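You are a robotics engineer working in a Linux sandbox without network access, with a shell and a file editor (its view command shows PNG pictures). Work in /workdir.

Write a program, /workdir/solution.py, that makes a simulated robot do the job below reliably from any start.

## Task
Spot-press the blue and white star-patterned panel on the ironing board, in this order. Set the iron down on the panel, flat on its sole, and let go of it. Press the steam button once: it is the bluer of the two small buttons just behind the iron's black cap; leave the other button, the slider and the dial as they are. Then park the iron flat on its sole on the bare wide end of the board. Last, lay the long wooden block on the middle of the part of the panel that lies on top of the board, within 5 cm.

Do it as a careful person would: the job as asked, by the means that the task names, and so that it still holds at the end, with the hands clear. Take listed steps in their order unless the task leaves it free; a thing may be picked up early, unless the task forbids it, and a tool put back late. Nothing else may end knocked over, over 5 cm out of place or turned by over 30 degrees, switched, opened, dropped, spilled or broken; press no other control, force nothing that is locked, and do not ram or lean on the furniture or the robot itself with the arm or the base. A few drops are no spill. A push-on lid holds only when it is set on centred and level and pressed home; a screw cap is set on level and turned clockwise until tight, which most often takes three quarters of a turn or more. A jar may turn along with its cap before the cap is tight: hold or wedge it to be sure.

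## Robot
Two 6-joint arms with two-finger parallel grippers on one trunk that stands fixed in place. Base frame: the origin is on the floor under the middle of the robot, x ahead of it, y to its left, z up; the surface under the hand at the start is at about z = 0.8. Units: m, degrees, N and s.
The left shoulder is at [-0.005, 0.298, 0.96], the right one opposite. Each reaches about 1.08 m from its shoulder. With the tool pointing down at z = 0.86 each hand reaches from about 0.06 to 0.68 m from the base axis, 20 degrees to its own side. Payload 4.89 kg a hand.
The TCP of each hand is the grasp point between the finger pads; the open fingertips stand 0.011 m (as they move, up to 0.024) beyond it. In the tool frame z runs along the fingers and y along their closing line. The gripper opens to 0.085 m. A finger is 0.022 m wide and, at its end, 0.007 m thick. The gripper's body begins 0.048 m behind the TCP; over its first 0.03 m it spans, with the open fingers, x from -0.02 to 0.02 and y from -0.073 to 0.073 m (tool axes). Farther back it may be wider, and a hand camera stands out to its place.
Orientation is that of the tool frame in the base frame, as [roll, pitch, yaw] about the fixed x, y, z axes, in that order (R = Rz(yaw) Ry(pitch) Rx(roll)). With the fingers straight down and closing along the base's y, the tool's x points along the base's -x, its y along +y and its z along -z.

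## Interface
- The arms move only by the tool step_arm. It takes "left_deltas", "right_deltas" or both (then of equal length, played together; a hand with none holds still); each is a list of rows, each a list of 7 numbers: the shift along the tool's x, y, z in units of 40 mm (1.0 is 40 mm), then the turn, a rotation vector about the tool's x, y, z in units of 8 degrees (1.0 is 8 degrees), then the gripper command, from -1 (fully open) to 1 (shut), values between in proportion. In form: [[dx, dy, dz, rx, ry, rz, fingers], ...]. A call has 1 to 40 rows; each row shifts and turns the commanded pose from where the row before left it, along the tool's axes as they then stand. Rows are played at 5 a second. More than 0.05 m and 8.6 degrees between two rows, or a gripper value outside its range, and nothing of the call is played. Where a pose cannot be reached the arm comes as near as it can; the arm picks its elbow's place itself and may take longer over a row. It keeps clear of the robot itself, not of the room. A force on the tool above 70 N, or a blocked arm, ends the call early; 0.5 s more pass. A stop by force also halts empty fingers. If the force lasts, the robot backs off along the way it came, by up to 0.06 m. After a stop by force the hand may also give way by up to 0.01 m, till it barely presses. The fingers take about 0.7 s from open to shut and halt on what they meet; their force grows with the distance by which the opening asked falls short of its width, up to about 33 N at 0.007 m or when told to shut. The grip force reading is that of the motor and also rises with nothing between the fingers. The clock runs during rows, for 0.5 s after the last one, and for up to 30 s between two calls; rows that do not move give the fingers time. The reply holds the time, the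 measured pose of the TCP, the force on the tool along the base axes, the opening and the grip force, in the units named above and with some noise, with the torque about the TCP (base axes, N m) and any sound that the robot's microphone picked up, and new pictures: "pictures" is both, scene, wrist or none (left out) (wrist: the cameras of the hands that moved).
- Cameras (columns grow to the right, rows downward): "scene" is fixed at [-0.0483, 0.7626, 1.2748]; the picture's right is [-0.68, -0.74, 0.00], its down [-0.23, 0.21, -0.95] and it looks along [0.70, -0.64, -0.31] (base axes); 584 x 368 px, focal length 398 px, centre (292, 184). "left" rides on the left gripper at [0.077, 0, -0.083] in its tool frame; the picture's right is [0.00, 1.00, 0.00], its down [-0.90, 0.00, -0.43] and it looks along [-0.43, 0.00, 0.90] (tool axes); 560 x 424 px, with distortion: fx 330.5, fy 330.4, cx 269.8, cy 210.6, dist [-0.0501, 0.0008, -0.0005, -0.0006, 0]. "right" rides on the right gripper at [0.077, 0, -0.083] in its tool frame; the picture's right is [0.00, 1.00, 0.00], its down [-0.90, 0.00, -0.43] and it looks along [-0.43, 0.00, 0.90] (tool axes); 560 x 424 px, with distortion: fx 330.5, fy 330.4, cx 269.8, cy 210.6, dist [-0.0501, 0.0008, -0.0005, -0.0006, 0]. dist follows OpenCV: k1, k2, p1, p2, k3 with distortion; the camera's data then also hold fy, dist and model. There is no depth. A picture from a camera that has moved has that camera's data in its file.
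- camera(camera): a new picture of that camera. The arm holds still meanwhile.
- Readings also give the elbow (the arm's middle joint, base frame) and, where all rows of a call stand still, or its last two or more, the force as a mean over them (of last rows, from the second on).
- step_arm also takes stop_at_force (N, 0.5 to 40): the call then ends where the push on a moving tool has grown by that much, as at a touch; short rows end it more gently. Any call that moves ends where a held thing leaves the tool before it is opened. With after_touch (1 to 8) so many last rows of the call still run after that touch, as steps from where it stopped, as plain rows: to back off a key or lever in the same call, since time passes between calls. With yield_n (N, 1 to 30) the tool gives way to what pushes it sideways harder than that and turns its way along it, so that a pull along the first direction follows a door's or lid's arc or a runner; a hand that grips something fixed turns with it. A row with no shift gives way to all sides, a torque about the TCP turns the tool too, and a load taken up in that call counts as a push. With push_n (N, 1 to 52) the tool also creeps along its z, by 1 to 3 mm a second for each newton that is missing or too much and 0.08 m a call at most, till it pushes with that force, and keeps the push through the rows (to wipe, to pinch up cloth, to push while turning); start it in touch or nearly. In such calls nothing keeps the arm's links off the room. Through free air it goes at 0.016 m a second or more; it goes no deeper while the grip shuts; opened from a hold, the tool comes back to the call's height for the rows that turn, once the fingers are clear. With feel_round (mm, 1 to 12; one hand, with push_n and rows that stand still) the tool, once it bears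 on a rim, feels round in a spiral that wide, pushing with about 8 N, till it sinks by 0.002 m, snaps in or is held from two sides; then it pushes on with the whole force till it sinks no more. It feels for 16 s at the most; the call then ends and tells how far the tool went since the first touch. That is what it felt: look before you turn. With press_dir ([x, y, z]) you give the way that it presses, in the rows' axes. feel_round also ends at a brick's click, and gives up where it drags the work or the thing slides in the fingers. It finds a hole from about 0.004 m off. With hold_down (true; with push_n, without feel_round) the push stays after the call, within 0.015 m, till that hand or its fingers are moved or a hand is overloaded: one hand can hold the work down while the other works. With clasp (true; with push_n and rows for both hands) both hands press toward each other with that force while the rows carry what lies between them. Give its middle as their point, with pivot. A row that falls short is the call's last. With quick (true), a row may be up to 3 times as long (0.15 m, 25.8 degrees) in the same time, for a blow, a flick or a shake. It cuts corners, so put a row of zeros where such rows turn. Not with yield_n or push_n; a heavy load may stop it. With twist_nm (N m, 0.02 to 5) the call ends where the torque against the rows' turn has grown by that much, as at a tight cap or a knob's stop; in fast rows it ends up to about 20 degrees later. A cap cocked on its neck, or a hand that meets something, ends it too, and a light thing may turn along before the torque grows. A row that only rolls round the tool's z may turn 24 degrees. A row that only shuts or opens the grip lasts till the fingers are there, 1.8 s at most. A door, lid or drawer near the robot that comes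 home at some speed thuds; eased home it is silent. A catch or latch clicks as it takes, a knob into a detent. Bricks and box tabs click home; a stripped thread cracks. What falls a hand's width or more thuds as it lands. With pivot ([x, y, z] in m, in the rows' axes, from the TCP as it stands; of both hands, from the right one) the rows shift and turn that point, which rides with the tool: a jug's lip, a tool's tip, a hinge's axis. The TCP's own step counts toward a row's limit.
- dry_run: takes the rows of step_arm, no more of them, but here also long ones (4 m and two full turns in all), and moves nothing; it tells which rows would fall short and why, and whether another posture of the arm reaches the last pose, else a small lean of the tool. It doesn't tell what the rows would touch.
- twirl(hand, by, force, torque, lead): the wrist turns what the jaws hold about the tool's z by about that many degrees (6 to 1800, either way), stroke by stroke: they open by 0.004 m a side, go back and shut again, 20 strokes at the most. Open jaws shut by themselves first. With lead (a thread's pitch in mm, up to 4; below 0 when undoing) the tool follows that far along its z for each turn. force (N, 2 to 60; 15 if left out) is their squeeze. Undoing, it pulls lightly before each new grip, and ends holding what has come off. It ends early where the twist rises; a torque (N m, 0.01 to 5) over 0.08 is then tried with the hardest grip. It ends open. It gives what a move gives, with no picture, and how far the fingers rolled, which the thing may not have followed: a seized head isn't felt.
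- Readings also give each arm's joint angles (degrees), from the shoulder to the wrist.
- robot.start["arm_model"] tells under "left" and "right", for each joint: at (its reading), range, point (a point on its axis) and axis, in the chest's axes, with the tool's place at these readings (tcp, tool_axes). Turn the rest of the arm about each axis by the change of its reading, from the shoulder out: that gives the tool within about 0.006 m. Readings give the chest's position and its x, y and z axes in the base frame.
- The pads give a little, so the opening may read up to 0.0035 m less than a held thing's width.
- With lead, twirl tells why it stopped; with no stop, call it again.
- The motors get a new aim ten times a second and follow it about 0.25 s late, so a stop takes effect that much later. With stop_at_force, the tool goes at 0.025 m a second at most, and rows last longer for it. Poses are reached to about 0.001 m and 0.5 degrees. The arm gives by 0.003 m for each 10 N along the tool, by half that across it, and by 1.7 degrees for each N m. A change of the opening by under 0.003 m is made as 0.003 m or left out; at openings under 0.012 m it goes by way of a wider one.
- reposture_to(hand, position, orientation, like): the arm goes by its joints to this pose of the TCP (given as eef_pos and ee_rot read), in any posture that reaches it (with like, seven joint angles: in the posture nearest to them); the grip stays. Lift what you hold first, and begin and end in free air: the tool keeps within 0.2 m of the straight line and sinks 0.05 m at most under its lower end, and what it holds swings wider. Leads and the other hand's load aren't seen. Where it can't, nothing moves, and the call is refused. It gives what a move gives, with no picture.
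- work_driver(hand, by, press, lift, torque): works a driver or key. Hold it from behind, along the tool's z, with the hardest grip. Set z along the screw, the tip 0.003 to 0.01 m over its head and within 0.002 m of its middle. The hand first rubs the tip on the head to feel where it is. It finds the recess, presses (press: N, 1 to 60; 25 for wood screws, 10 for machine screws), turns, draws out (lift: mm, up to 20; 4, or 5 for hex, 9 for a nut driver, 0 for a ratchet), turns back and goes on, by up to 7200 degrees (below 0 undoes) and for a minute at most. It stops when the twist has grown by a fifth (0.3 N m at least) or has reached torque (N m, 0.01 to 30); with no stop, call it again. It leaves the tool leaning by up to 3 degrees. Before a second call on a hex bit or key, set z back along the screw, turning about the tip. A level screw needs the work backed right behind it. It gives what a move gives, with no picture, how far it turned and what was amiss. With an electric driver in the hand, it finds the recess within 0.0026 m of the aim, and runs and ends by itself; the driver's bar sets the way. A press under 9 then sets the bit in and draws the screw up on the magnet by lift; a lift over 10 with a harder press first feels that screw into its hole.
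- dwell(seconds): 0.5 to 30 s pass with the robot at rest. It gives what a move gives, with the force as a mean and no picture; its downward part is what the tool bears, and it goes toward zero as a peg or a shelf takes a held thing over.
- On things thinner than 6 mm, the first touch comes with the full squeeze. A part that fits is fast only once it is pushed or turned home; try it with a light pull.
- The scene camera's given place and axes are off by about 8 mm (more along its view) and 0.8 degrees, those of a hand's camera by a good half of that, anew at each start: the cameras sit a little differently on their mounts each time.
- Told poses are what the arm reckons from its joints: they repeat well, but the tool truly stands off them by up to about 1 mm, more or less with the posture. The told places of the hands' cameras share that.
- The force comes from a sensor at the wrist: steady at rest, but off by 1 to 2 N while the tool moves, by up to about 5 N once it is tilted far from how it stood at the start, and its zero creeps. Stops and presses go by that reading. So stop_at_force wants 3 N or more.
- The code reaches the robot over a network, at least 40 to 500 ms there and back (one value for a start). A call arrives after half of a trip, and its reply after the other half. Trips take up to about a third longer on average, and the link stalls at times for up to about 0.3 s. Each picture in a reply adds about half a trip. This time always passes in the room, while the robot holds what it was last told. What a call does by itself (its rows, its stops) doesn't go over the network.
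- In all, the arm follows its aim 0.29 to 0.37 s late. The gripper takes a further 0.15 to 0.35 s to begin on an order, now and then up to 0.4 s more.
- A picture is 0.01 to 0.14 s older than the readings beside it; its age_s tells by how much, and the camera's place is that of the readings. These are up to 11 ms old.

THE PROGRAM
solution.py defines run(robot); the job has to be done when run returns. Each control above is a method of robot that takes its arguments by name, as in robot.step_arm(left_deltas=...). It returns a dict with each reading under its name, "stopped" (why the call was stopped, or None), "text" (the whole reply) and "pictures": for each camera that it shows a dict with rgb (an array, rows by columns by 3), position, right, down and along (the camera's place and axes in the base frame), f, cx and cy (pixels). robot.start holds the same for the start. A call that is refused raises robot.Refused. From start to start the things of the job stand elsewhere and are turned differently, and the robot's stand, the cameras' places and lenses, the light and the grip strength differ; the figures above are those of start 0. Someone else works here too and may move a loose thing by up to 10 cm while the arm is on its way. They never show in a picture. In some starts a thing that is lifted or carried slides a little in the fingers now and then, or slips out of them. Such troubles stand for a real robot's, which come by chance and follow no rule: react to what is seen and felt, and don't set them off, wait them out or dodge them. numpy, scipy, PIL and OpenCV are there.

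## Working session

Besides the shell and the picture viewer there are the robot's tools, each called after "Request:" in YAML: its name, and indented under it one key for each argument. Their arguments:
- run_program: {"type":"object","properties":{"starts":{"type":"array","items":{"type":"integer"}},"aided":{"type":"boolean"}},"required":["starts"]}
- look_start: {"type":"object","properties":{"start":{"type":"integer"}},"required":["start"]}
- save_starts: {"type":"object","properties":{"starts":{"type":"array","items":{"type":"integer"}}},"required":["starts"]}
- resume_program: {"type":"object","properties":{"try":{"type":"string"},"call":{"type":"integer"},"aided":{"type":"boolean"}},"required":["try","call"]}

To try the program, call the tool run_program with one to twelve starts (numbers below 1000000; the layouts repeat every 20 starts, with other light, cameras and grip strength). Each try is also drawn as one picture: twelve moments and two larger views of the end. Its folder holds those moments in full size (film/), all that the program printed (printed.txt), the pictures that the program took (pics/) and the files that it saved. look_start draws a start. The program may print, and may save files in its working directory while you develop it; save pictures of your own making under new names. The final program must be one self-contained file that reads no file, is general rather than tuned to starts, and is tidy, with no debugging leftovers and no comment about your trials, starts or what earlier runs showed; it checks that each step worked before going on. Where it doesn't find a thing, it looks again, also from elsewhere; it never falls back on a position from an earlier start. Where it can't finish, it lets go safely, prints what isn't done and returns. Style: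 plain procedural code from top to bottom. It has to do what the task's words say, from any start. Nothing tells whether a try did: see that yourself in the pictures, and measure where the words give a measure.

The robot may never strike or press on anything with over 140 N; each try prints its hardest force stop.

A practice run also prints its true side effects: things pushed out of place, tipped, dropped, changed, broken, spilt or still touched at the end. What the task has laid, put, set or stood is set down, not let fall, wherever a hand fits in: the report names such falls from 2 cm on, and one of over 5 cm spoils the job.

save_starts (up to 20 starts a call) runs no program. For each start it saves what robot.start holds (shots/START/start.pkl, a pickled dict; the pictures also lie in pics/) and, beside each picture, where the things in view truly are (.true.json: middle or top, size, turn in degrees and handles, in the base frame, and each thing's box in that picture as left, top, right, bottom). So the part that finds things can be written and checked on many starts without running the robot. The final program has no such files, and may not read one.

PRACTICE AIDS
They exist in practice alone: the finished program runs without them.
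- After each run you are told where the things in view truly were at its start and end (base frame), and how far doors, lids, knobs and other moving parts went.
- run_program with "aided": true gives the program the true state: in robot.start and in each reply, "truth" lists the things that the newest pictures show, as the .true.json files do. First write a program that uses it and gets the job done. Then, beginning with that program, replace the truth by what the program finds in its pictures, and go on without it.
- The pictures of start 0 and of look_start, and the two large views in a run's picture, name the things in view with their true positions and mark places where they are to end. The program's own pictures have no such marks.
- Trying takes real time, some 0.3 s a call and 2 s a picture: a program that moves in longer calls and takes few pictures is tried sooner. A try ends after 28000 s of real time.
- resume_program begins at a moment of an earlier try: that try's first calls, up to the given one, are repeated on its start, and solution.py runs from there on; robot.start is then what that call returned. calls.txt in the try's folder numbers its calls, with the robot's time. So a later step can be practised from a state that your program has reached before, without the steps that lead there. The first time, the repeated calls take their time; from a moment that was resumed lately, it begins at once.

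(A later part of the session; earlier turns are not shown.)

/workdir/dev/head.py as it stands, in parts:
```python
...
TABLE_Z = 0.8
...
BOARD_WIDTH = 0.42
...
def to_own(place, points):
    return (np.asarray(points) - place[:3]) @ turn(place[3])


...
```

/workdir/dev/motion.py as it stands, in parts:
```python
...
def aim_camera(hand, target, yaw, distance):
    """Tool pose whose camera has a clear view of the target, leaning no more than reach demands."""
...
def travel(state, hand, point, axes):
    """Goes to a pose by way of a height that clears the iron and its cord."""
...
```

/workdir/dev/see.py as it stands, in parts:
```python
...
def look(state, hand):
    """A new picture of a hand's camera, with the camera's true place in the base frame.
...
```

```bash
cd /workdir/dev; cat head.py motion.py
```

```text
"""Spot-press the panel on the ironing board.

The iron is set on the panel, its steam button is pressed, the iron is parked on the
bare wide end, and the wooden block is laid on the middle of the panel.

The place of a thing is [x, y, z, yaw]: the middle of its underside and its heading.
Lengths are in metres, angles in degrees, forces in newtons.
"""
import cv2
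import numpy as np
from scipy.optimize import least_squares
from scipy.spatial.transform import Rotation

HANDS = ("right", "left")
UP = np.array([0.0, 0.0, 1.0])
OPEN, SHUT = -1.0, 1.0
TABLE_Z = 0.8

# The arms: shoulder axis, wrist offsets and how far the elbow may be stretched.
ARM_AXIS = {"left": np.array([0.06, 0.42, 0.96]), "right": np.array([0.06, -0.42, 0.96])}
WRIST_TO_TCP, WRIST_SIDE, WRIST_LINK = 0.242, 0.134, 0.100
STRETCH_MIN, STRETCH_MAX = 0.22, 0.809
CAMERA_AT = np.array([0.077, 0.0, -0.083])
CLEAR_VIEW = np.array([-0.24, 0.0, 0.97])  # line of sight that passes clear of the fingers
FINGERTIP = 0.024  # shut fingertips beyond the TCP

# The iron, in its own frame: x toward the nose, y to its left, z up from the sole.
HANDLE = np.array([-0.043, 0.0, 0.111])
HANDLE_WIDTHS = (0.023, 0.035)  # openings at which the fingers hold it
CORD_BOSS = np.array([-0.145, 0.0, 0.0])
IRON_TOP = np.array([0.005, 0.0, 0.13])
PLATE_HEIGHT = 0.055
BUTTON = np.array([0.022, 0.011, 0.132])  # where the left button is pressed; the right one mirrors it
PAST_CLICK = 0.0013
SOLE = np.array([[0.145, 0, 0], [0.05, 0.05, 0], [-0.125, 0.06, 0], [-0.125, -0.06, 0], [0.05, -0.05, 0]])
CARRY_HEIGHT = 0.035
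CORD_INSET = 0.04  # the cord hangs clear of the board while its boss is this near the edge
HOVER = 0.05

BLOCK_LENGTH = 0.2
BLOCK_SECTIONS = ((0.056, 0.044), (0.044, 0.056))  # width and height, lying flat and on its side
BLOCK_WIDTHS = (0.038, 0.061)
BLOCK_GRIP = 0.026 * UP
BLOCK_HOVER = 0.07

BOARD_WIDTH = 0.42
BOARD_ZONE = ((0.80, 0.0), (0.45, 0.80))  # middle and half sizes of where the board is looked for
EDGE_RISE = 0.03  # least rise of log brightness, per pixel, that counts as an edge
PLACE_SPREAD = np.array([0.01, 0.01, 0.01, 5.0])  # how far a fit may stray from its first guess at little cost
WELL_SEEN = 0.85  # share of the fingertips' outline that a camera's seat is trusted from
SHIFTS = (0.0, 0.06, -0.06)  # of the viewpoint, from one look at the board to the next


class GiveUp(Exception):
    """A step could not be done."""


# ---------------------------------------------------------------- geometry

def turn(yaw):
    return Rotation.from_euler("z", yaw, degrees=True).as_matrix()


def heading(vector):
    return float(np.degrees(np.arctan2(vector[1], vector[0])))


def wrap(angle):
    return (angle + 180.0) % 360.0 - 180.0


def to_base(place, points):
    return np.asarray(points) @ turn(place[3]).T + place[:3]


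def to_own(place, points):
    return (np.asarray(points) - place[:3]) @ turn(place[3])


def close_to(place, other, distance, angle):
    return np.linalg.norm(place[:2] - other[:2]) < distance and abs(wrap(place[3] - other[3])) < angle


def nearest_hand(point):
    return min(HANDS, key=lambda hand: np.linalg.norm(point[:2] - ARM_AXIS[hand][:2]))


def leaning(pitch, roll):
    """Tool axes for fingers that point down, leaning to -x by pitch and to +y by roll."""
    z = np.array([-np.tan(np.radians(pitch)), np.tan(np.radians(roll)), -1.0])
    z /= np.linalg.norm(z)
    y = np.cross(z, [1.0, 0.0, 0.0])
    y /= np.linalg.norm(y)
    return np.column_stack([np.cross(y, z), y, z])


def stretch(hand, tcp, tool_z):
    """Distance from shoulder to wrist that a tool pose takes; works on stacks of poses."""
    wrist = tcp - WRIST_TO_TCP * tool_z - ARM_AXIS[hand]
    radius = np.maximum(np.hypot(wrist[..., 0], wrist[..., 1]), WRIST_SIDE)
    swing = np.arctan2(wrist[..., 1], wrist[..., 0]) + np.sign(ARM_AXIS[hand][1]) * np.arcsin(WRIST_SIDE / radius)
    normal = np.stack([-np.sin(swing), np.cos(swing), np.zeros_like(swing)], axis=-1)
    outward = np.cross(tool_z, normal)
    wrist = wrist - WRIST_LINK * outward / np.linalg.norm(outward, axis=-1, keepdims=True)
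    return np.linalg.norm(wrist - normal * np.sum(wrist * normal, axis=-1, keepdims=True), axis=-1)


def choose_hold(hand, stops, pitches, rolls):
    """The least lean with which the hand reaches the most of the stops, in their order.

    A stop is (point, yaw, distance back along the fingers). Gives (axes, stops reached, lean).
    """
    leans = sorted(((p, r) for p in pitches for r in rolls), key=lambda lean: np.hypot(*lean))
    holds = np.array([leaning(*lean) for lean in leans])
    reached = np.zeros(len(leans), int)
    for count, (point, yaw, back) in enumerate(stops):
        tool_z = holds[:, :, 2] @ turn(yaw).T
        length = stretch(hand, point - back * tool_z, tool_z)
        reached += (reached == count) & (length > STRETCH_MIN) & (length < STRETCH_MAX)
    best = int(np.argmax(reached))
    return holds[best], int(reached[best]), float(np.hypot(*leans[best]))


# ---------------------------------------------------------------- moving

def tool_pose(state, hand):
    reading = state["reading"]
    axes = Rotation.from_euler("xyz", reading[hand + "_ee_rot"], degrees=True).as_matrix()
    return np.array(reading[hand + "_eef_pos"], float), axes


def play(state, hand, rows, pictures="none", **options):
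    """Plays the rows, 40 to a call. Gives the reason why they were stopped, or None."""
    for first in range(0, len(rows), 40):
        reply = state["robot"].step_arm(**{hand + "_deltas": rows[first:first + 40]}, pictures=pictures, **options)
        state["reading"] = reply
        if reply["stopped"]:
            return reply["stopped"]
    return None


def rows_through(state, hand, poses, step, twist=7.0):
    """Rows from the tool's pose through the poses, at most step and twist to a row."""
    point, axes = tool_pose(state, hand)
    rows = []
    for next_point, next_axes in poses:
        spin = Rotation.from_matrix(axes.T @ next_axes).as_rotvec()
        shift = next_point - point
        count = int(np.ceil(max(np.linalg.norm(shift) / step, np.degrees(np.linalg.norm(spin)) / twist, 1)))
        for k in range(count):
            now = axes @ Rotation.from_rotvec(spin * k / count).as_matrix()
            row = [*(now.T @ shift / count / 0.04), *(np.degrees(spin) / count / 8.0), state["grip"][hand]]
            rows.append([float(value) for value in row])
        point, axes = next_point, next_axes
    return rows


def move(state, hand, poses, step=0.035, twist=7.0, **options):
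    return play(state, hand, rows_through(state, hand, poses, step, twist), **options)


def go(state, hand, poses, step=0.035):
    """Moves through free air and makes sure that the tool arrives."""
    point, axes = poses[-1]
    for _ in range(3):
        stopped = move(state, hand, poses, step)
        if stopped:
            raise GiveUp(f"the {hand} arm was stopped in free air: {stopped}")
        now_point, now_axes = tool_pose(state, hand)
        off_angle = np.degrees(Rotation.from_matrix(axes.T @ now_axes).magnitude())
        if np.linalg.norm(now_point - point) < 0.003 and off_angle < 1.5:
            return
        poses = poses[-1:]
    raise GiveUp(f"the {hand} arm does not reach {np.round(point, 3)}")


def set_grip(state, hand, grip):
    """Opens or shuts the fingers and gives their opening."""
    state["grip"][hand] = grip
    play(state, hand, [[0.0] * 6 + [grip]])
    play(state, hand, [[0.0] * 6 + [grip]] * 2)
    return state["reading"][hand + "_opening"]


def holds(state, hand, widths):
    return state["grip"][hand] == SHUT and widths[0] < state["reading"][hand + "_opening"] < widths[1]


def aim_camera(hand, target, yaw, distance):
    """Tool pose whose camera has a clear view of the target, leaning no more than reach demands."""
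    outward = heading(target - ARM_AXIS[hand])
    for lean in range(0, 60, 2):
        axes = turn(outward) @ leaning(-lean, 0) @ turn(outward - yaw)
        point = target - axes @ (CAMERA_AT + distance * CLEAR_VIEW)
        if stretch(hand, point, axes[:, 2]) < STRETCH_MAX - 0.015:
            break
    return point, axes


def travel(state, hand, point, axes):
    """Goes to a pose by way of a height that clears the iron and its cord."""
    clear_z = (state["board_z"] or TABLE_Z + 0.1) + 0.27
    now_point, now_axes = tool_pose(state, hand)
    poses = []
    for end_point, end_axes in ((now_point, now_axes), (point, axes)):
        if end_point[2] < clear_z - 0.02:
            high = np.array([end_point[0], end_point[1], clear_z])
            inward = turn(heading(high - ARM_AXIS[hand]))[:, 0] * -0.01
            for _ in range(15):
                if stretch(hand, high, end_axes[:, 2]) < STRETCH_MAX:
                    break
                high = high + inward
            poses.append((high, end_axes))
    go(state, hand, poses + [(point, axes)])


def rest(state, hand):
    """Takes a hand back to its own side, high over the table."""
    travel(state, hand, ARM_AXIS[hand] * [1, 1.2, 1] + [0.36, 0.0, 0.32], turn(180) @ leaning(0, 0))


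def use(state, hand):
    """Makes room for a hand by taking the other one back."""
    if state["active"] not in (None, hand):
        rest(state, state["active"])
    state["active"] = hand


def set_down(state, hand, widths, force):
    """Lowers what the hand holds, if anything, until a second touch confirms that a surface bears it."""
    for _ in range(8):
        if not holds(state, hand, widths):
            return
        point, axes = tool_pose(state, hand)
        stopped = move(state, hand, [(point - 0.06 * UP, axes)], step=0.002, stop_at_force=force)
        if stopped and point[2] - tool_pose(state, hand)[0][2] < 0.004:
            return
    raise GiveUp("no surface was felt under the load")


def let_go(state, hand, back):
    """Opens the fingers and draws them back along their own axis."""
    set_grip(state, hand, OPEN)
    point, axes = tool_pose(state, hand)
    move(state, hand, [(point - back * axes[:, 2], axes)], step=0.015)
```

```bash
cd /workdir/dev; cat see.py
```

```text
# ---------------------------------------------------------------- pictures

def project(view, points):
    """The pixels of points that are given in the view's frame."""
    local = (np.asarray(points) - view["position"]) @ view["axes"]
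    x, y = np.moveaxis(np.clip(local[..., :2] / np.maximum(local[..., 2:], 1e-3), -2, 2), -1, 0)
    k1, k2, p1, p2, k3 = view["dist"]
    r2 = x * x + y * y
    radial = 1 + r2 * (k1 + r2 * (k2 + r2 * k3))
    column = view["cx"] + view["f"] * (x * radial + 2 * p1 * x * y + p2 * (r2 + 2 * x * x))
    row = view["cy"] + view["fy"] * (y * radial + 2 * p2 * x * y + p1 * (r2 + 2 * y * y))
    return np.stack([column, row], axis=-1)


def sample(view, image, pixels):
    """The image's values at a grid of pixels, and which of them are in clear view."""
    pixels = pixels.astype(np.float32)
    values = cv2.remap(image.astype(np.float32), pixels, None, cv2.INTER_LINEAR, borderMode=cv2.BORDER_REPLICATE)
    return values, cv2.remap(view["clear"], pixels, None, cv2.INTER_NEAREST) > 0


def level_grid(place, half_x, half_y, step):
    """A level grid of points round a place; its columns run along the place's x, its rows along y."""
    spans = [np.arange(-half, half + step / 2, step) for half in (half_x, half_y)]
    return to_base(place, np.stack(np.meshgrid(*spans, [0.0]), axis=-1)[:, :, 0])


def patch(view, image, place, centre, half_x, half_y):
    """The image's values over a level patch of a thing."""
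    grid = level_grid(np.array([*to_base(place, centre), place[3]]), half_x, half_y, 0.001)
    return sample(view, image, project(view, grid))[0]


def seen_from(view, origin, axes):
    """The view with its camera told in the frame that has this origin and these axes."""
    return {**view, "position": (view["position"] - origin) @ axes, "axes": axes.T @ view["axes"]}


def clear_of_gripper(view, opening):
    """A mask of the pixels that the gripper does not hide. The view is in the tool's frame."""
    clear = np.ones(view["rgb"].shape[:2], np.uint8)
    inner, tip = opening / 2 - 0.002, 0.012 if opening > 0.08 else FINGERTIP + 0.002
    section = [(inner, tip), (inner + 0.014, tip), (inner, tip - 0.04), (0.025, -0.048), (0.08, -0.048)]
    for side in (1, -1):
        corners = [[x, side * y, z] for x in (-0.013, 0.013) for y, z in section]
        cv2.fillConvexPoly(clear, cv2.convexHull(project(view, corners).astype(np.int32)), 0)
    clear[int(project(view, [0.02, 0.0, -0.046])[1]):] = 0
    return clear


def brightness(view):
    return np.log(view["rgb"].max(axis=2) + 20.0)


def tints(view):
    """How much redder and how much bluer than white each pixel is, both measured against green."""
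    red, green, blue = np.moveaxis(np.log(view["rgb"] / view["white"] + 8.0), -1, 0)
    return red - green, blue - green


def crimson(view):
    red, blue = tints(view)
    return (red + blue > 0.45) & (red - blue > 0.2)


def indigo(view):
    red, blue = tints(view)
    return (blue - red > 0.45) & (red < 0)


def yellowness(view):
    """High on light wood; low on dark wood, on white and on blue."""
    _, green, blue = np.moveaxis(view["rgb"] / view["white"], -1, 0)
    return np.log(np.maximum(green - 0.8 * blue, 0.0) + 20.0)


def from_above(views, images, grid):
    """The mean of what the views show at the grid's points, and where any of them shows something."""
    samples = [sample(view, image, project(view, grid)) for view, image in zip(views, images)]
    count = sum(clear.astype(np.float32) for _, clear in samples)
    return sum(values * clear for values, clear in samples) / np.maximum(count, 1), count > 0


def largest_blob(mask, gap):
    """The mask's pixels in its largest cluster, where gaps of so many pixels are bridged."""
    joined = cv2.dilate(mask.astype(np.uint8), cv2.getStructuringElement(cv2.MORPH_ELLIPSE, (gap, gap)))
    labels = cv2.connectedComponents(joined)[1]
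    return mask & (labels == np.argmax(np.bincount(labels[mask], minlength=1)))


# ---------------------------------------------------------------- outlines

def strokes(corners, length):
    """A line through corners, cut into short strokes. An outline has its dark side on their left."""
    corners = np.asarray(corners, float)
    run_length = np.r_[0.0, np.cumsum(np.linalg.norm(np.diff(corners, axis=0), axis=1))]
    cuts = np.linspace(0.0, run_length[-1], int(round(run_length[-1] / length)) + 1)
    points = np.column_stack([np.interp(cuts, run_length, column) for column in corners.T])
    return np.stack([points[:-1], points[1:]], axis=1)


def both_sides(outline):
    return np.concatenate([outline, outline[:, ::-1] * [1, -1, 1]])


def finger_outline():
    """The edges of the open fingertips as the hand's camera sees them, in the tool's frame."""
    end = strokes([[0.0098, 0.0485, 0.0093], [0.0098, 0.0435, 0.0093]], 0.0005)
    tip = strokes([[0.007, 0.0425, 0.0105], [-0.007, 0.0425, 0.0105]], 0.001)
    side = strokes([[-0.011, 0.0425, 0.006], [-0.011, 0.0425, -0.022]], 0.0015)
    return both_sides(np.concatenate([end, tip, side]))


def iron_outline():
    """The black cap, the gap between the buttons and the dark strip on the handle."""
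    angles = np.linspace(0.0, np.pi, 45)
    circle = np.column_stack([np.cos(angles), np.sin(angles), 0 * angles])
    cap = [0.0637, 0.0, 0.129] + np.sign(circle) * np.abs(circle) ** 0.45 * [0.0213, 0.0206, 0.0]
    gap = [[0.031, 0.002, 0.129], [0.013, 0.002, 0.129]]
    strip = [[-0.031, 0.0102, 0.127], [-0.085, 0.0102, 0.127], [-0.0915, 0.007, 0.127], [-0.094, 0.0, 0.128]]
    return both_sides(np.concatenate([strokes(line, 0.003) for line in (cap, gap, strip)]))


def block_outline(width, height):
    """The edges of the block's top, without its rounded corners."""
    x, y = BLOCK_LENGTH / 2 - 0.0005, width / 2 - 0.0005
    end = strokes([[x, y - 0.006, height], [x, 0.0, height]], 0.002)
    side = strokes([[0.006 - x, y, height], [x - 0.006, y, height]], 0.005)
    return both_sides(np.concatenate([end, end[:, ::-1] * [-1, 1, 1], side]))


def slopes(image):
    """How an image rises along its columns and its rows."""
    return np.dstack(np.gradient(image)[::-1])


def match_outline(view, image, outline, centre, half, step):
    """The places round a centre where an outline lies best along the image's edges, best first."""
    middles = outline.mean(axis=1)
    grid = level_grid(np.array([*(centre + middles[:, 2].mean() * UP), 0.0]), half, half, step)
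    values, clear = sample(view, image, project(view, grid))
    slope = slopes(values)
    slope *= clear[..., None] / np.hypot(np.linalg.norm(slope, axis=2, keepdims=True), 2 * EDGE_RISE)
    outward = np.cross(outline[:, 1] - outline[:, 0], UP)
    outward /= np.linalg.norm(outward, axis=1, keepdims=True)
    radius = int(np.hypot(middles[:, 0], middles[:, 1]).max() / step) + 2
    matches = []
    for yaw in range(0, 360, 3):
        template = np.zeros((2 * radius + 1, 2 * radius + 1, 2), np.float32)
        columns, rows, _ = np.round(middles @ turn(yaw).T / step).astype(int).T + radius
        np.add.at(template, (rows, columns), (outward @ turn(yaw).T)[:, :2])
        _, score, _, (column, row) = cv2.minMaxLoc(cv2.matchTemplate(slope, template, cv2.TM_CCORR))
        matches.append((score, [*grid[row + radius, column + radius, :2], centre[2], yaw]))
    return [np.array(place) for _, place in sorted(matches, reverse=True)]


def fit_outline(view, image, outline, place, reaches, spread=PLACE_SPREAD):
    """Moves a place until its outline lies on the image's edges, looking within each reach in turn.

    Gives the place and the share of the visible strokes that then lie on an edge.
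    """
    start = place = np.array(place, float)
    middles = outline.mean(axis=1)
    slope = slopes(image)
    steps = np.linspace(-1.0, 1.0, 61)
    for reach in reaches:
        ends = project(view, to_base(place, outline))
        along = ends[:, 1] - ends[:, 0]
        normal = along[:, ::-1] * [-1, 1] / np.maximum(np.linalg.norm(along, axis=1, keepdims=True), 1e-6)
        scale = view["f"] / np.linalg.norm(to_base(place, middles) - view["position"], axis=1)
        offsets = np.maximum(reach * scale, 2.5)[:, None] * steps
        pixels = ends.mean(axis=1)[:, None] + offsets[..., None] * normal[:, None]
        values, clear = sample(view, slope, pixels)
        rise = np.sum(values * normal[:, None], axis=2)
        rise *= clear & (rise > 0.9 * np.linalg.norm(values, axis=2))
        best = (np.arange(len(outline)), np.argmax(rise * (1 - 0.5 * steps ** 2), axis=1))
        visible = clear[:, len(steps) // 2]
        found = visible & (rise[best] > EDGE_RISE) & (np.abs(steps[best[1]]) < 1.0)
        if found.sum() < 15:
            return place, 0.0

        def misfit(trial):
            gap = project(view, to_base(trial, middles[found])) - pixels[best][found]
            return np.r_[np.sum(gap * normal[found], axis=1), (trial - start) / spread]

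        fit = least_squares(misfit, place, x_scale=spread, loss="soft_l1", f_scale=0.5)
        place = fit.x
    on_edge = np.abs(fit.fun[:-4]) < np.maximum(1.0, 0.001 * scale[found])
    return place, on_edge.sum() / visible.sum()


# ---------------------------------------------------------------- what a picture shows

def panel_rectangle(views, z):
    """The place, length and width of the panel's part on top of the board, or None.

    The place's x runs along the board and its y away from the robot.
    """
    step = 0.004
    grid = level_grid(np.array([*BOARD_ZONE[0], z, 0.0]), *BOARD_ZONE[1], step)
    blue = from_above(views, [indigo(view) for view in views], grid)[0]
    panel = largest_blob(blue > 0.4, 7)
    if panel.sum() * step ** 2 < 0.02:
        return None
    corners = cv2.boxPoints(cv2.minAreaRect(grid[panel][:, :2].astype(np.float32)))
    across, along = sorted((corners[1] - corners[0], corners[2] - corners[1]), key=np.linalg.norm)
    yaw = -90.0 + wrap(2 * (heading(along) + 90.0)) / 2
    return np.array([*corners.mean(axis=0), z, yaw]), float(np.linalg.norm(along)), float(np.linalg.norm(across))


def board_height(views):
    """The height at which two views agree best on the panel's pattern."""
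    masks = [indigo(view) for view in views]
    heights = TABLE_Z + np.arange(0.02, 0.2, 0.003)
    overlap = []
    for z in heights:
        grid = level_grid(np.array([*BOARD_ZONE[0], z, 0.0]), *BOARD_ZONE[1], 0.006)
        first, second = (np.multiply(*sample(view, mask, project(view, grid))) for view, mask in zip(views, masks))
        overlap.append(np.sum(first * second) / np.sqrt(np.sum(first ** 2) * np.sum(second ** 2) + 1))
    return heights[np.argmax(overlap)]


def board_in(views, z):
    """The board as the views show it, or None.

    Its place is the middle of the panel, which hangs over its far edge; park is the stretch
    along it that is the bare wide end.
    """
    panel = panel_rectangle(views, z)
    if panel is None:
        return None
    place, length, width = panel
    step, half = 0.005, 0.75
    grid = level_grid(place, half, 0.3, step)
    along, across = np.moveaxis(to_own(place, grid)[..., :2], -1, 0)
    light, seen = from_above(views, [np.log(view["rgb"].min(axis=2) + 10.0) for view in views], grid)
    ends = []
    for side in (1, -1):
        beyond = side * along - length / 2
        cover = np.median(light[seen & (beyond > 0.01) & (beyond < 0.1) & (np.abs(across + 0.08) < 0.05)])
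        near_half = seen & (beyond > 0.1) & (beyond < 0.28) & (across < -0.1)
        ends.append((np.mean(light[near_half] > cover - 0.6), side))
    side = max(ends)[1]
    middle_line = np.abs(across[:, 0]) < 0.06
    fall = -side * np.gradient(light[middle_line].mean(axis=0))
    bare = (side * along[0] > length / 2 + 0.15) & seen[middle_line].all(axis=0)
    if np.max(fall * bare) < 0.08:
        return None
    park = sorted((side * length / 2, along[0, np.argmax(fall * bare)]))
    return {"place": place, "length": length, "far": width / 2, "park": park}


def red_plate(views, z):
    """The point of the board under the red plate below the iron's handle, or None."""
    step = 0.003
    grid = level_grid(np.array([*BOARD_ZONE[0], z + PLATE_HEIGHT, 0.0]), *BOARD_ZONE[1], step)
    red = from_above(views, [crimson(view) for view in views], grid)[0]
    plate = largest_blob(cv2.blur(red, (3, 3)) > 0.45, 15)
    return grid[plate].mean(axis=0) - PLATE_HEIGHT * UP if plate.sum() * step ** 2 > 0.0003 else None


def bluer_side(view, iron):
    """The side of the iron (+1 left, -1 right) with the bluer button. 0 if the buttons are not there."""
    red, blue = tints(view)
    image = np.dstack([red, blue - red, brightness(view)])
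    left, right = (np.median(patch(view, image, iron, [0.024, y, 0.131], 0.007, 0.004), axis=(0, 1)) for y in (0.01, -0.01))
    gap = np.percentile(patch(view, image, iron, [0.024, 0.0, 0.128], 0.007, 0.004)[..., 2], 20)
    side = 1 if left[0] < right[0] else -1
    two_tints = 0.04 < abs(left[0] - right[0]) < 0.25 and 0.05 < (left if side > 0 else right)[1] < 0.55
    return side if two_tints and gap < min(left[2], right[2]) - 0.03 else 0


def iron_in(view, near):
    """The iron's place, if the view shows it standing on its sole near a point; else None."""
    image, outline = brightness(view), iron_outline()
    fits = [fit_outline(view, image, outline, place, (0.006, 0.004, 0.002, 0.0015))
            for rise in (0.0, -0.01, 0.01)
            for place in match_outline(view, image, outline, near + rise * UP, 0.27, 0.0025)[:2]]
    fits = [(place, share) for place, share in fits if share > 0.6 and abs(place[2] - near[2]) < 0.03 and bluer_side(view, place)]
    return max(fits, key=lambda fit: fit[1])[0] if fits else None


def block_in(view, near, half, heights, height_spread=1e-5):
    """The block's place, if the view shows it near a point at one of the heights; else None."""
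    image, blue = yellowness(view), tints(view)[1]
    spread = np.array([0.01, 0.01, height_spread, 5.0])
    fits = []
    for z in heights:
        for width, height in BLOCK_SECTIONS:
            outline = block_outline(width, height)
            for place in match_outline(view, image, outline, np.array([*near[:2], z]), half, 0.004)[:4]:
                place, share = fit_outline(view, image, outline, place, (0.008, 0.005, 0.003, 0.002), spread)
                wooden = np.median(patch(view, blue, place, height * UP, 0.07, 0.015)) < -0.12
                if wooden and abs(place[2] - z) < 0.012:
                    fits.append((share, place))
    share, place = max(fits, key=lambda fit: fit[0], default=(0.0, None))
    return place if share > 0.5 else None


# ---------------------------------------------------------------- looking

def look(state, hand):
    """A new picture of a hand's camera, with the camera's true place in the base frame.

    The camera's seat on its mount and its colour of white are learnt from the first picture
    that shows the open fingertips well.
    """
    play(state, hand, [[0.0] * 6 + [state["grip"][hand]]], pictures="wrist")
    picture = state["reading"]["pictures"][hand]
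    rgb = cv2.GaussianBlur(picture["rgb"].astype(np.float32), (0, 0), 0.8)
    view = {key: picture[key] for key in ("f", "fy", "cx", "cy", "dist", "position")}
    view.update(rgb=rgb, clear=np.ones(rgb.shape[:2], np.uint8))
    view["axes"] = np.column_stack([picture["right"], picture["down"], picture["along"]])
    point, axes = tool_pose(state, hand)
    view = seen_from(view, point, axes)
    camera = state["cameras"][hand]
    if camera["share"] < WELL_SEEN:
        fits = [fit_outline(view, brightness(view), finger_outline(), [x, 0.0, z, 0.0], (0.012, 0.008, 0.005, 0.003, 0.0015, 0.001))
                for x, z in ((0.0, 0.0), (0.006, -0.008), (-0.006, 0.008))]
        camera["seat"], camera["share"] = max(fits, key=lambda fit: fit[1])
        light = rgb.min(axis=2)
        white = np.median(rgb[light >= np.percentile(light, 70)], axis=0)
        camera["white"] = white / white[1]
    view = seen_from(view, camera["seat"][:3], turn(camera["seat"][3]))
    view.update(clear=clear_of_gripper(view, state["reading"][hand + "_opening"]), white=camera["white"])
    return seen_from(view, -point @ axes, axes.T)


def overview(state, hand, shift):
    """A view of the board from high on the hand's own side, shifted forward and outward."""
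    use(state, hand)
    side = np.sign(ARM_AXIS[hand][1])
    travel(state, hand, np.array([0.52 + shift, side * (0.21 + shift), 1.45 - abs(shift)]), turn(180) @ leaning(17, 0))
    return look(state, hand)


def survey(state):
    """Views of the board from both hands, and the board as they show it."""
    for shift in SHIFTS:
        views = [overview(state, hand, shift) for hand in sorted(HANDS, key=lambda hand: hand != state["active"])]
        board = board_in(views, state["board_z"] or board_height(views))
        if board is not None and all(camera["share"] >= WELL_SEEN for camera in state["cameras"].values()):
            return views, board
    raise GiveUp("the board with the panel was not found")


def find_iron(state, hand, iron):
    """Looks at the iron from close by and in line with it, starting from a guess. Gives its place."""
    use(state, hand)
    misses = 0
    for _ in range(8):
        travel(state, hand, *aim_camera(hand, to_base(iron, IRON_TOP), iron[3], 0.27 + 0.02 * misses))
        seen = iron_in(look(state, hand), iron[:3])
        if seen is not None and close_to(seen, iron, 0.025, 15):
            return seen
        if seen is None:
            plate = red_plate([overview(state, hand, SHIFTS[misses % len(SHIFTS)])], iron[2])
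            seen = np.array([*(iron[:3] if plate is None else plate), 180 + (0, 40, -40)[misses % 3]])
            misses += 1
        iron = seen
    raise GiveUp("the iron was not found standing on its sole")


def find_block(state, near=None):
    """Looks for the block, first near a point if one is given, then all over. Gives its place."""
    places = [(0.36, 0.17), (0.36, -0.17), state["board"]["place"][:2], (0.3, 0.0), (0.45, 0.45), (0.45, -0.45)]
    places[:2] = sorted(places[:2], key=lambda point: nearest_hand(point) != state["active"])
    looks = [(nearest_hand(point), point, 0.6) for point in places]
    if near is not None:
        looks.insert(0, (state["active"], near[:2], 0.45))
    for hand, point, distance in looks:
        use(state, hand)
        on_board = abs(to_own(state["board"]["place"], [*point, 0.0])[1]) < state["board"]["far"]
        travel(state, hand, *aim_camera(hand, np.array([*point, state["board_z"] if on_board else TABLE_Z]), 180, distance))
        block = block_in(look(state, hand), point, 0.75 * distance, (TABLE_Z, state["board_z"]))
        if block is not None:
            return block
    raise GiveUp("the wooden block was not found")
```

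```bash
cd /workdir/dev; cat job.py tail.py
```

```text
# ---------------------------------------------------------------- the iron

def iron_across(board, along, yaw):
    """The iron's place with its cord boss near the board's far edge, at a distance along it."""
    boss = to_base(board["place"], [along, board["far"] - CORD_INSET, 0.0])
    return np.array([*(boss - turn(yaw) @ CORD_BOSS), yaw])


def iron_route(board, iron, goal):
    """Places that take the iron to the goal without its cord dragging over the panel.

    The iron first swings its heel out to the far edge, so that the cord hangs clear of the
    board, and follows that edge until it is abreast of the goal.
    """
    swung, abreast = (iron_across(board, to_own(board["place"], to_base(place, CORD_BOSS))[0], goal[3]) for place in (iron, goal))
    boss = to_base(iron, CORD_BOSS)
    route = [iron]
    for share in np.linspace(0.25, 1.0, 4):
        yaw = iron[3] + share * wrap(goal[3] - iron[3])
        point = boss + share * (to_base(swung, CORD_BOSS) - boss) - turn(yaw) @ CORD_BOSS
        route.append(np.array([*point[:2], iron[2], yaw]))
    count = max(1, int(np.linalg.norm(abreast[:2] - swung[:2]) / 0.05))
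    points = [*np.linspace(swung[:2], abreast[:2], count + 1)[1:], goal[:2]]
    return route + [np.array([*point, iron[2], goal[3]]) for point in points]


def plan_iron_carry(board, iron, goal):
    """The hand and the hold that take the iron farthest along its route, and that part of it."""
    route = iron_route(board, iron, goal)
    stops = [(to_base(iron, HANDLE), iron[3], HOVER)]
    stops += [(to_base(place, HANDLE) + CARRY_HEIGHT * UP, place[3], 0.0) for place in route]
    plans = [(hand, *choose_hold(hand, stops, range(-4, 22), range(-26, 27))) for hand in HANDS]
    hand, hold, reached, _ = min(plans, key=lambda plan: (-plan[2], plan[3]))
    if reached < 3:
        raise GiveUp("the iron is out of reach")
    return hand, hold, route[:reached - 1]


def grip_point(hold):
    """The TCP in the iron's frame: as deep on the handle as keeps the fingertips off the dial."""
    dip = FINGERTIP * -hold[2, 2] + 0.011 * abs(hold[2, 0]) + 0.022 * abs(hold[2, 1])
    return HANDLE + (dip - 0.030) * UP


def come_down(state, hand, point, axes):
    """Brings the tool down to a pose just over the iron. False if it meets something on the way."""
    go(state, hand, [(point + 0.04 * UP - 0.03 * turn(heading(point - ARM_AXIS[hand]))[:, 0], axes)], step=0.02)
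    return not move(state, hand, [(point, axes)], step=0.005, stop_at_force=8)


def grasp_iron(state, hand, hold, iron, wary):
    """Grips the handle; if wary, only while the pictures show the iron in its place. False if not gripped."""
    axes = turn(iron[3]) @ hold
    point = to_base(iron, grip_point(hold))
    ready = come_down(state, hand, point - HOVER * axes[:, 2], axes)
    ready = ready and (not wary or bluer_side(look(state, hand), iron))
    ready = ready and not move(state, hand, [(point, axes)], step=0.005, stop_at_force=8)
    if ready and (not wary or bluer_side(look(state, hand), iron)):
        set_grip(state, hand, SHUT)
    if holds(state, hand, HANDLE_WIDTHS):
        return True
    let_go(state, hand, HOVER)
    return False


def bring_iron(state, iron, goal, arrived):
    """Sets the iron down at the goal, in as many lifts as it takes. Gives its place."""
    wary = True
    for _ in range(10):
        hand, hold, route = plan_iron_carry(state["board"], iron, goal)
        if hand != state["active"]:
            iron = find_iron(state, hand, iron)
            continue
        if not grasp_iron(state, hand, hold, iron, wary):
            before, iron = iron, find_iron(state, hand, iron)
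            wary = not close_to(iron, before, 0.005, 2)
            continue
        grip = grip_point(hold)
        move(state, hand, [(to_base(place, grip) + CARRY_HEIGHT * UP, turn(place[3]) @ hold) for place in route], step=0.018, twist=6.0)
        set_down(state, hand, HANDLE_WIDTHS, 10)
        point, axes = tool_pose(state, hand)
        yaw = heading((axes @ hold.T)[:, 0])
        let_go(state, hand, HOVER)
        iron = find_iron(state, hand, np.array([*(point - turn(yaw) @ grip)[:2], iron[2], yaw]))
        if arrived(state["board"], iron):
            return iron
    raise GiveUp("the iron could not be brought to its place")


def on_panel(board, iron):
    sole = to_own(board["place"], to_base(iron, SOLE))
    return np.all(np.abs(sole) < [board["length"] / 2 - 0.04, board["far"] - 0.01, 0.01])


def park_place(board):
    """The iron's place across the middle of the bare wide end."""
    middle = to_base(board["place"], [np.mean(board["park"]), board["far"] - BOARD_WIDTH / 2, 0.0])
    return np.array([*middle, board["place"][3] - 90.0])


def on_wide_end(board, iron):
    goal = park_place(board)
    return close_to(iron, goal, 0.03, 15) and abs(iron[2] - goal[2]) < 0.01


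def push_till_click(state, hand, top):
    """Pushes straight down in small steps on a button whose top the fingertips meet at a height of the TCP.

    Ends just past the click, short of the button's hard end. False if there was no click.
    """
    point, axes = tool_pose(state, hand)
    depth = point[2] - top + 0.003
    for _ in range(45):
        count = int(np.ceil(depth / 0.0005))
        row = [*(-UP @ axes * depth / count / 0.04).tolist(), 0.0, 0.0, 0.0, SHUT]
        stopped = play(state, hand, [row] * count, stop_at_force=15)
        if "click" in state["reading"]["text"]:
            if not stopped:
                play(state, hand, [[*(-UP @ axes * PAST_CLICK / 3 / 0.04).tolist(), 0.0, 0.0, 0.0, SHUT]] * 3)
            return True
        if stopped or state["reading"][hand + "_force"][2] > 45 or tool_pose(state, hand)[0][2] < top - 0.009:
            break
        depth = 0.0008
    return False


def press_steam(state, iron):
    """Presses the bluer button once with the shut fingertips. False if it was not pressed."""
    hand = state["active"]
    side = bluer_side(look(state, hand), iron)
    if not side:
        return False
    button = BUTTON * [1, side, 1]
    hold, reached, _ = choose_hold(hand, [(to_base(iron, button) + 0.055 * UP, iron[3], 0.0)], range(0, 21), range(-12, 13))
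    if not reached:
        return False
    lowest_corner = hold @ ([0.011, 0.007, 0.0] * -np.tanh(hold[2] / 0.05))
    touch = button - lowest_corner * [0.35, 0.35, 1.0] - FINGERTIP * hold[:, 2]
    set_grip(state, hand, SHUT)
    clicked = False
    if come_down(state, hand, to_base(iron, touch) + 0.02 * UP, turn(iron[3]) @ hold):
        view = look(state, hand)
        seen, share = fit_outline(view, brightness(view), iron_outline(), iron, (0.006, 0.004, 0.002, 0.0015))
        if share > 0.75 and close_to(seen, iron, 0.012, 6) and abs(seen[2] - iron[2]) < 0.008:
            point = to_base(seen, touch)
            go(state, hand, [(point + 0.007 * UP, turn(seen[3]) @ hold)], step=0.006)
            clicked = push_till_click(state, hand, point[2])
    point, axes = tool_pose(state, hand)
    move(state, hand, [(point + 0.035 * UP, axes)], step=0.01)
    set_grip(state, hand, OPEN)
    return clicked


# ---------------------------------------------------------------- the block

def plan_block_carry(block, goal):
    """The hand, its hold, and its yaw at the block and at the goal."""
    plans = []
    for hand in HANDS:
        inward = heading(ARM_AXIS[hand] - block[:3])
        yaw = inward + wrap(2 * (block[3] - inward)) / 2
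        goal_yaw = heading(ARM_AXIS[hand] - goal)
        stops = [(block[:3] + BLOCK_GRIP, yaw, back) for back in (0.0, BLOCK_HOVER)]
        stops += [(goal + BLOCK_GRIP + rise * UP, goal_yaw, 0.0) for rise in (0.0, CARRY_HEIGHT)]
        hold, reached, _ = choose_hold(hand, stops, range(0, 26), [0])
        distance = np.linalg.norm(block[:2] - ARM_AXIS[hand][:2])
        if reached == len(stops):
            plans.append((distance < 0.25, distance, hand, hold, yaw, goal_yaw))
    if not plans:
        raise GiveUp("the block is out of reach")
    return min(plans, key=lambda plan: plan[:2])[2:]


def lay_block(state, goal):
    """Lays the block at the goal and checks that it lies there."""
    block = find_block(state)
    for _ in range(10):
        hand, hold, yaw, goal_yaw = plan_block_carry(block, goal)
        use(state, hand)
        axes = turn(yaw) @ hold
        travel(state, hand, block[:3] + BLOCK_GRIP - BLOCK_HOVER * axes[:, 2], axes)
        seen = block_in(look(state, hand), block, 0.24, [block[2]], height_spread=0.005)
        if seen is not None:
            seen[3] = yaw + wrap(2 * (seen[3] - yaw)) / 2
        if seen is None or not close_to(seen, np.array([*block[:3], yaw]), 0.025, 10):
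            block = find_block(state, block)
            continue
        axes = turn(seen[3]) @ hold
        point = seen[:3] + BLOCK_GRIP
        go(state, hand, [(point - 0.045 * axes[:, 2], axes)], step=0.015)
        if not move(state, hand, [(point, axes)], step=0.005, stop_at_force=6):
            set_grip(state, hand, SHUT)
        if holds(state, hand, BLOCK_WIDTHS):
            over_goal = goal + BLOCK_GRIP + CARRY_HEIGHT * UP
            move(state, hand, [(np.array([*point[:2], over_goal[2]]), axes), (over_goal, turn(goal_yaw) @ hold)], step=0.025)
            set_down(state, hand, BLOCK_WIDTHS, 6)
        point = tool_pose(state, hand)[0]
        let_go(state, hand, HOVER)
        block = find_block(state, point)
        if np.linalg.norm(block[:3] - goal) < 0.025:
            return
    raise GiveUp("the block could not be laid on the panel")


# ---------------------------------------------------------------- the job

def take_stock(state):
    """Measures the board and finds the iron on it. Gives the iron's place."""
    views, board = survey(state)
    plate = red_plate(views, board["place"][2])
    if plate is None:
        plate = to_base(board["place"], [-np.mean(board["park"]), 0.0, 0.0])
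    iron = find_iron(state, nearest_hand(plate), np.array([*plate, 180.0]))
    state["board_z"] = iron[2]
    state["board"] = board_in(views, iron[2]) or board
    return iron


def withdraw(state):
    """Sets down whatever the hand at work still holds, lets go and takes it back."""
    hand = state["active"]
    if hand is None:
        return
    if state["grip"][hand] == SHUT:
        set_down(state, hand, (HANDLE_WIDTHS[0], BLOCK_WIDTHS[1]), 8)
        let_go(state, hand, HOVER)
    use(state, None)


def run(robot):
    state = {
        "robot": robot, "reading": robot.start, "active": "left", "board": None, "board_z": None,
        "grip": {hand: OPEN for hand in HANDS}, "cameras": {hand: {"share": 0.0} for hand in HANDS},
    }
    to_do = ["setting the iron on the panel", "pressing the steam button", "parking the iron", "laying the block on the panel"]
    try:
        rest(state, "right")
        iron = take_stock(state)
        board = state["board"]

        between_arms = to_own(board["place"], board["place"][:3] * [1, 0, 1])[0] + 0.03
        spot = iron_across(board, np.clip(between_arms, -0.08, 0.08), board["place"][3] - 82.0)
        iron = bring_iron(state, iron, spot, on_panel)
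        to_do.pop(0)

        for _ in range(4):
            if press_steam(state, iron):
                break
            iron = find_iron(state, nearest_hand(iron), iron)
            if not on_panel(board, iron):
                iron = bring_iron(state, iron, spot, on_panel)
        else:
            raise GiveUp("the steam button did not click")
        to_do.pop(0)

        hand = plan_iron_carry(board, iron, park_place(board))[0]
        bring_iron(state, find_iron(state, hand, iron), park_place(board), on_wide_end)
        to_do.pop(0)

        lay_block(state, survey(state)[1]["place"][:3])
    except (GiveUp, robot.Refused) as trouble:
        print(f"Not done: {', '.join(to_do)} ({trouble}).")
    try:
        withdraw(state)
    except (GiveUp, robot.Refused) as trouble:
        print(f"The hand could not be taken back ({trouble}).")


# ---- dev logging
import pickle, traceback
LOG = []
class Spy:
    def __init__(self, robot):
        self.r = robot; self.start = robot.start; self.Refused = robot.Refused
        LOG.append(("start", robot.start))
    def __getattr__(self, name):
        f = getattr(self.r, name)
        def call(**kw):
            r = f(**kw)
            st = [s.name for s in traceback.extract_stack()[:-1]]
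            tag = ">".join(st[st.index("_run") + 1:] if "_run" in st else st[st.index("run") + 1:])
            LOG.append((tag, {**r, "kw": kw}))
            return r
        return call
_run = run
def run(robot):
    try:
        _run(Spy(robot))
    finally:
        pickle.dump(LOG, open("log.pkl", "wb"))
```

```bash
cd /workdir/dev; python - <<'E'
import re
s=open('see.py').read()
s=s.replace('''def block_in(view, near, half, heights, height_spread=1e-5):
    """The block's place, if the view shows it near a point at one of the heights; else None."""
''','''def surface_height(board, point):
    """The height of what is on top at a point: the board or the table."""
    across = to_own(board["place"], [*point[:2], 0.0])[1]
    return board["place"][2] if 0 < board["far"] - across < BOARD_WIDTH else TABLE_Z


def block_in(view, board, near, half, heights, height_spread=1e-5):
    """The block's place, if the view shows it near a point at one of the heights; else None."""
''')
s=s.replace('''                if wooden and abs(place[2] - z) < 0.012:''','''                if wooden and abs(place[2] - z) < 0.012 and z < surface_height(board, place) + 0.015:''')
s=s.replace('''        on_board = abs(to_own(state["board"]["place"], [*point, 0.0])[1]) < state["board"]["far"]
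        travel(state, hand, *aim_camera(hand, np.array([*point, state["board_z"] if on_board else TABLE_Z]), 180, distance))
        block = block_in(look(state, hand), point, 0.75 * distance, (TABLE_Z, state["board_z"]))''','''        travel(state, hand, *aim_camera(hand, np.array([*point, surface_height(board, point)]), 180, distance))
        block = block_in(look(state, hand), board, point, 0.75 * distance, (TABLE_Z, board["place"][2]))''')
s=s.replace('''    places = [(0.36, 0.17), (0.36, -0.17), state["board"]["place"][:2], (0.3''','''    board = state["board"]
    places = [(0.36, 0.17), (0.36, -0.17), board["place"][:2], (0.3''')
open('see.py','w').write(s)
s=open('job.py').read()
s=s.replace('block_in(look(state, hand), block, 0.24','block_in(look(state, hand), state["board"], block, 0.24')
open('job.py','w').write(s)
E
cat head.py motion.py see.py job.py tail.py > ../solution.py; python -m py_compile ../solution.py; cat show.py; cat data.py; df -h /workdir | tail -1
```

```text
import pickle, sys, numpy as np
L=pickle.load(open(sys.argv[1]+'/log.pkl','rb'))
a=int(sys.argv[2]) if len(sys.argv)>2 else 0; b=int(sys.argv[3]) if len(sys.argv)>3 else len(L)
for i,(t,r) in enumerate(L):
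    if not a<=i<=b: continue
    kw=r.get('kw',{})
    h=[k[:-7] for k in kw if k.endswith('_deltas')]
    if not h: print(i,t[-50:]); continue
    h=h[0]
    ir=[x for x in r.get('truth',[]) if x['name']=='steam iron']
    print(i,t[-44:].replace('>play','').replace('>move',''),h[0],len(kw[h+'_deltas']),np.round(r[h+'_eef_pos'],3),'F',r[h+'_force'],'op',r[h+'_opening'],'|',(r['stopped'] or '')[:70], 'click' if 'click' in r['text'] else '', 'thud' if 'thud' in r['text'] else '')
import pickle, glob, numpy as np
def logs(pat='00[78]'):
    for d in sorted(glob.glob(f'/workdir/runs/{pat}_start*')):
        yield d.split('/')[-1], pickle.load(open(d+'/log.pkl','rb'))
def load(*files):
    g={}
    src=''.join(open('/workdir/dev/'+f).read() for f in files)
    exec(compile(src,'prog','exec'),g)
    return g
def tplace(r,name):
    for t in r.get('truth',[]):
        if t['name']==name: return np.array([t['centre'][0],t['centre'][1],t['foot_top_z'][0],t['yaw']])
/dev/vda        252G  2.3G   79G   3% /
```

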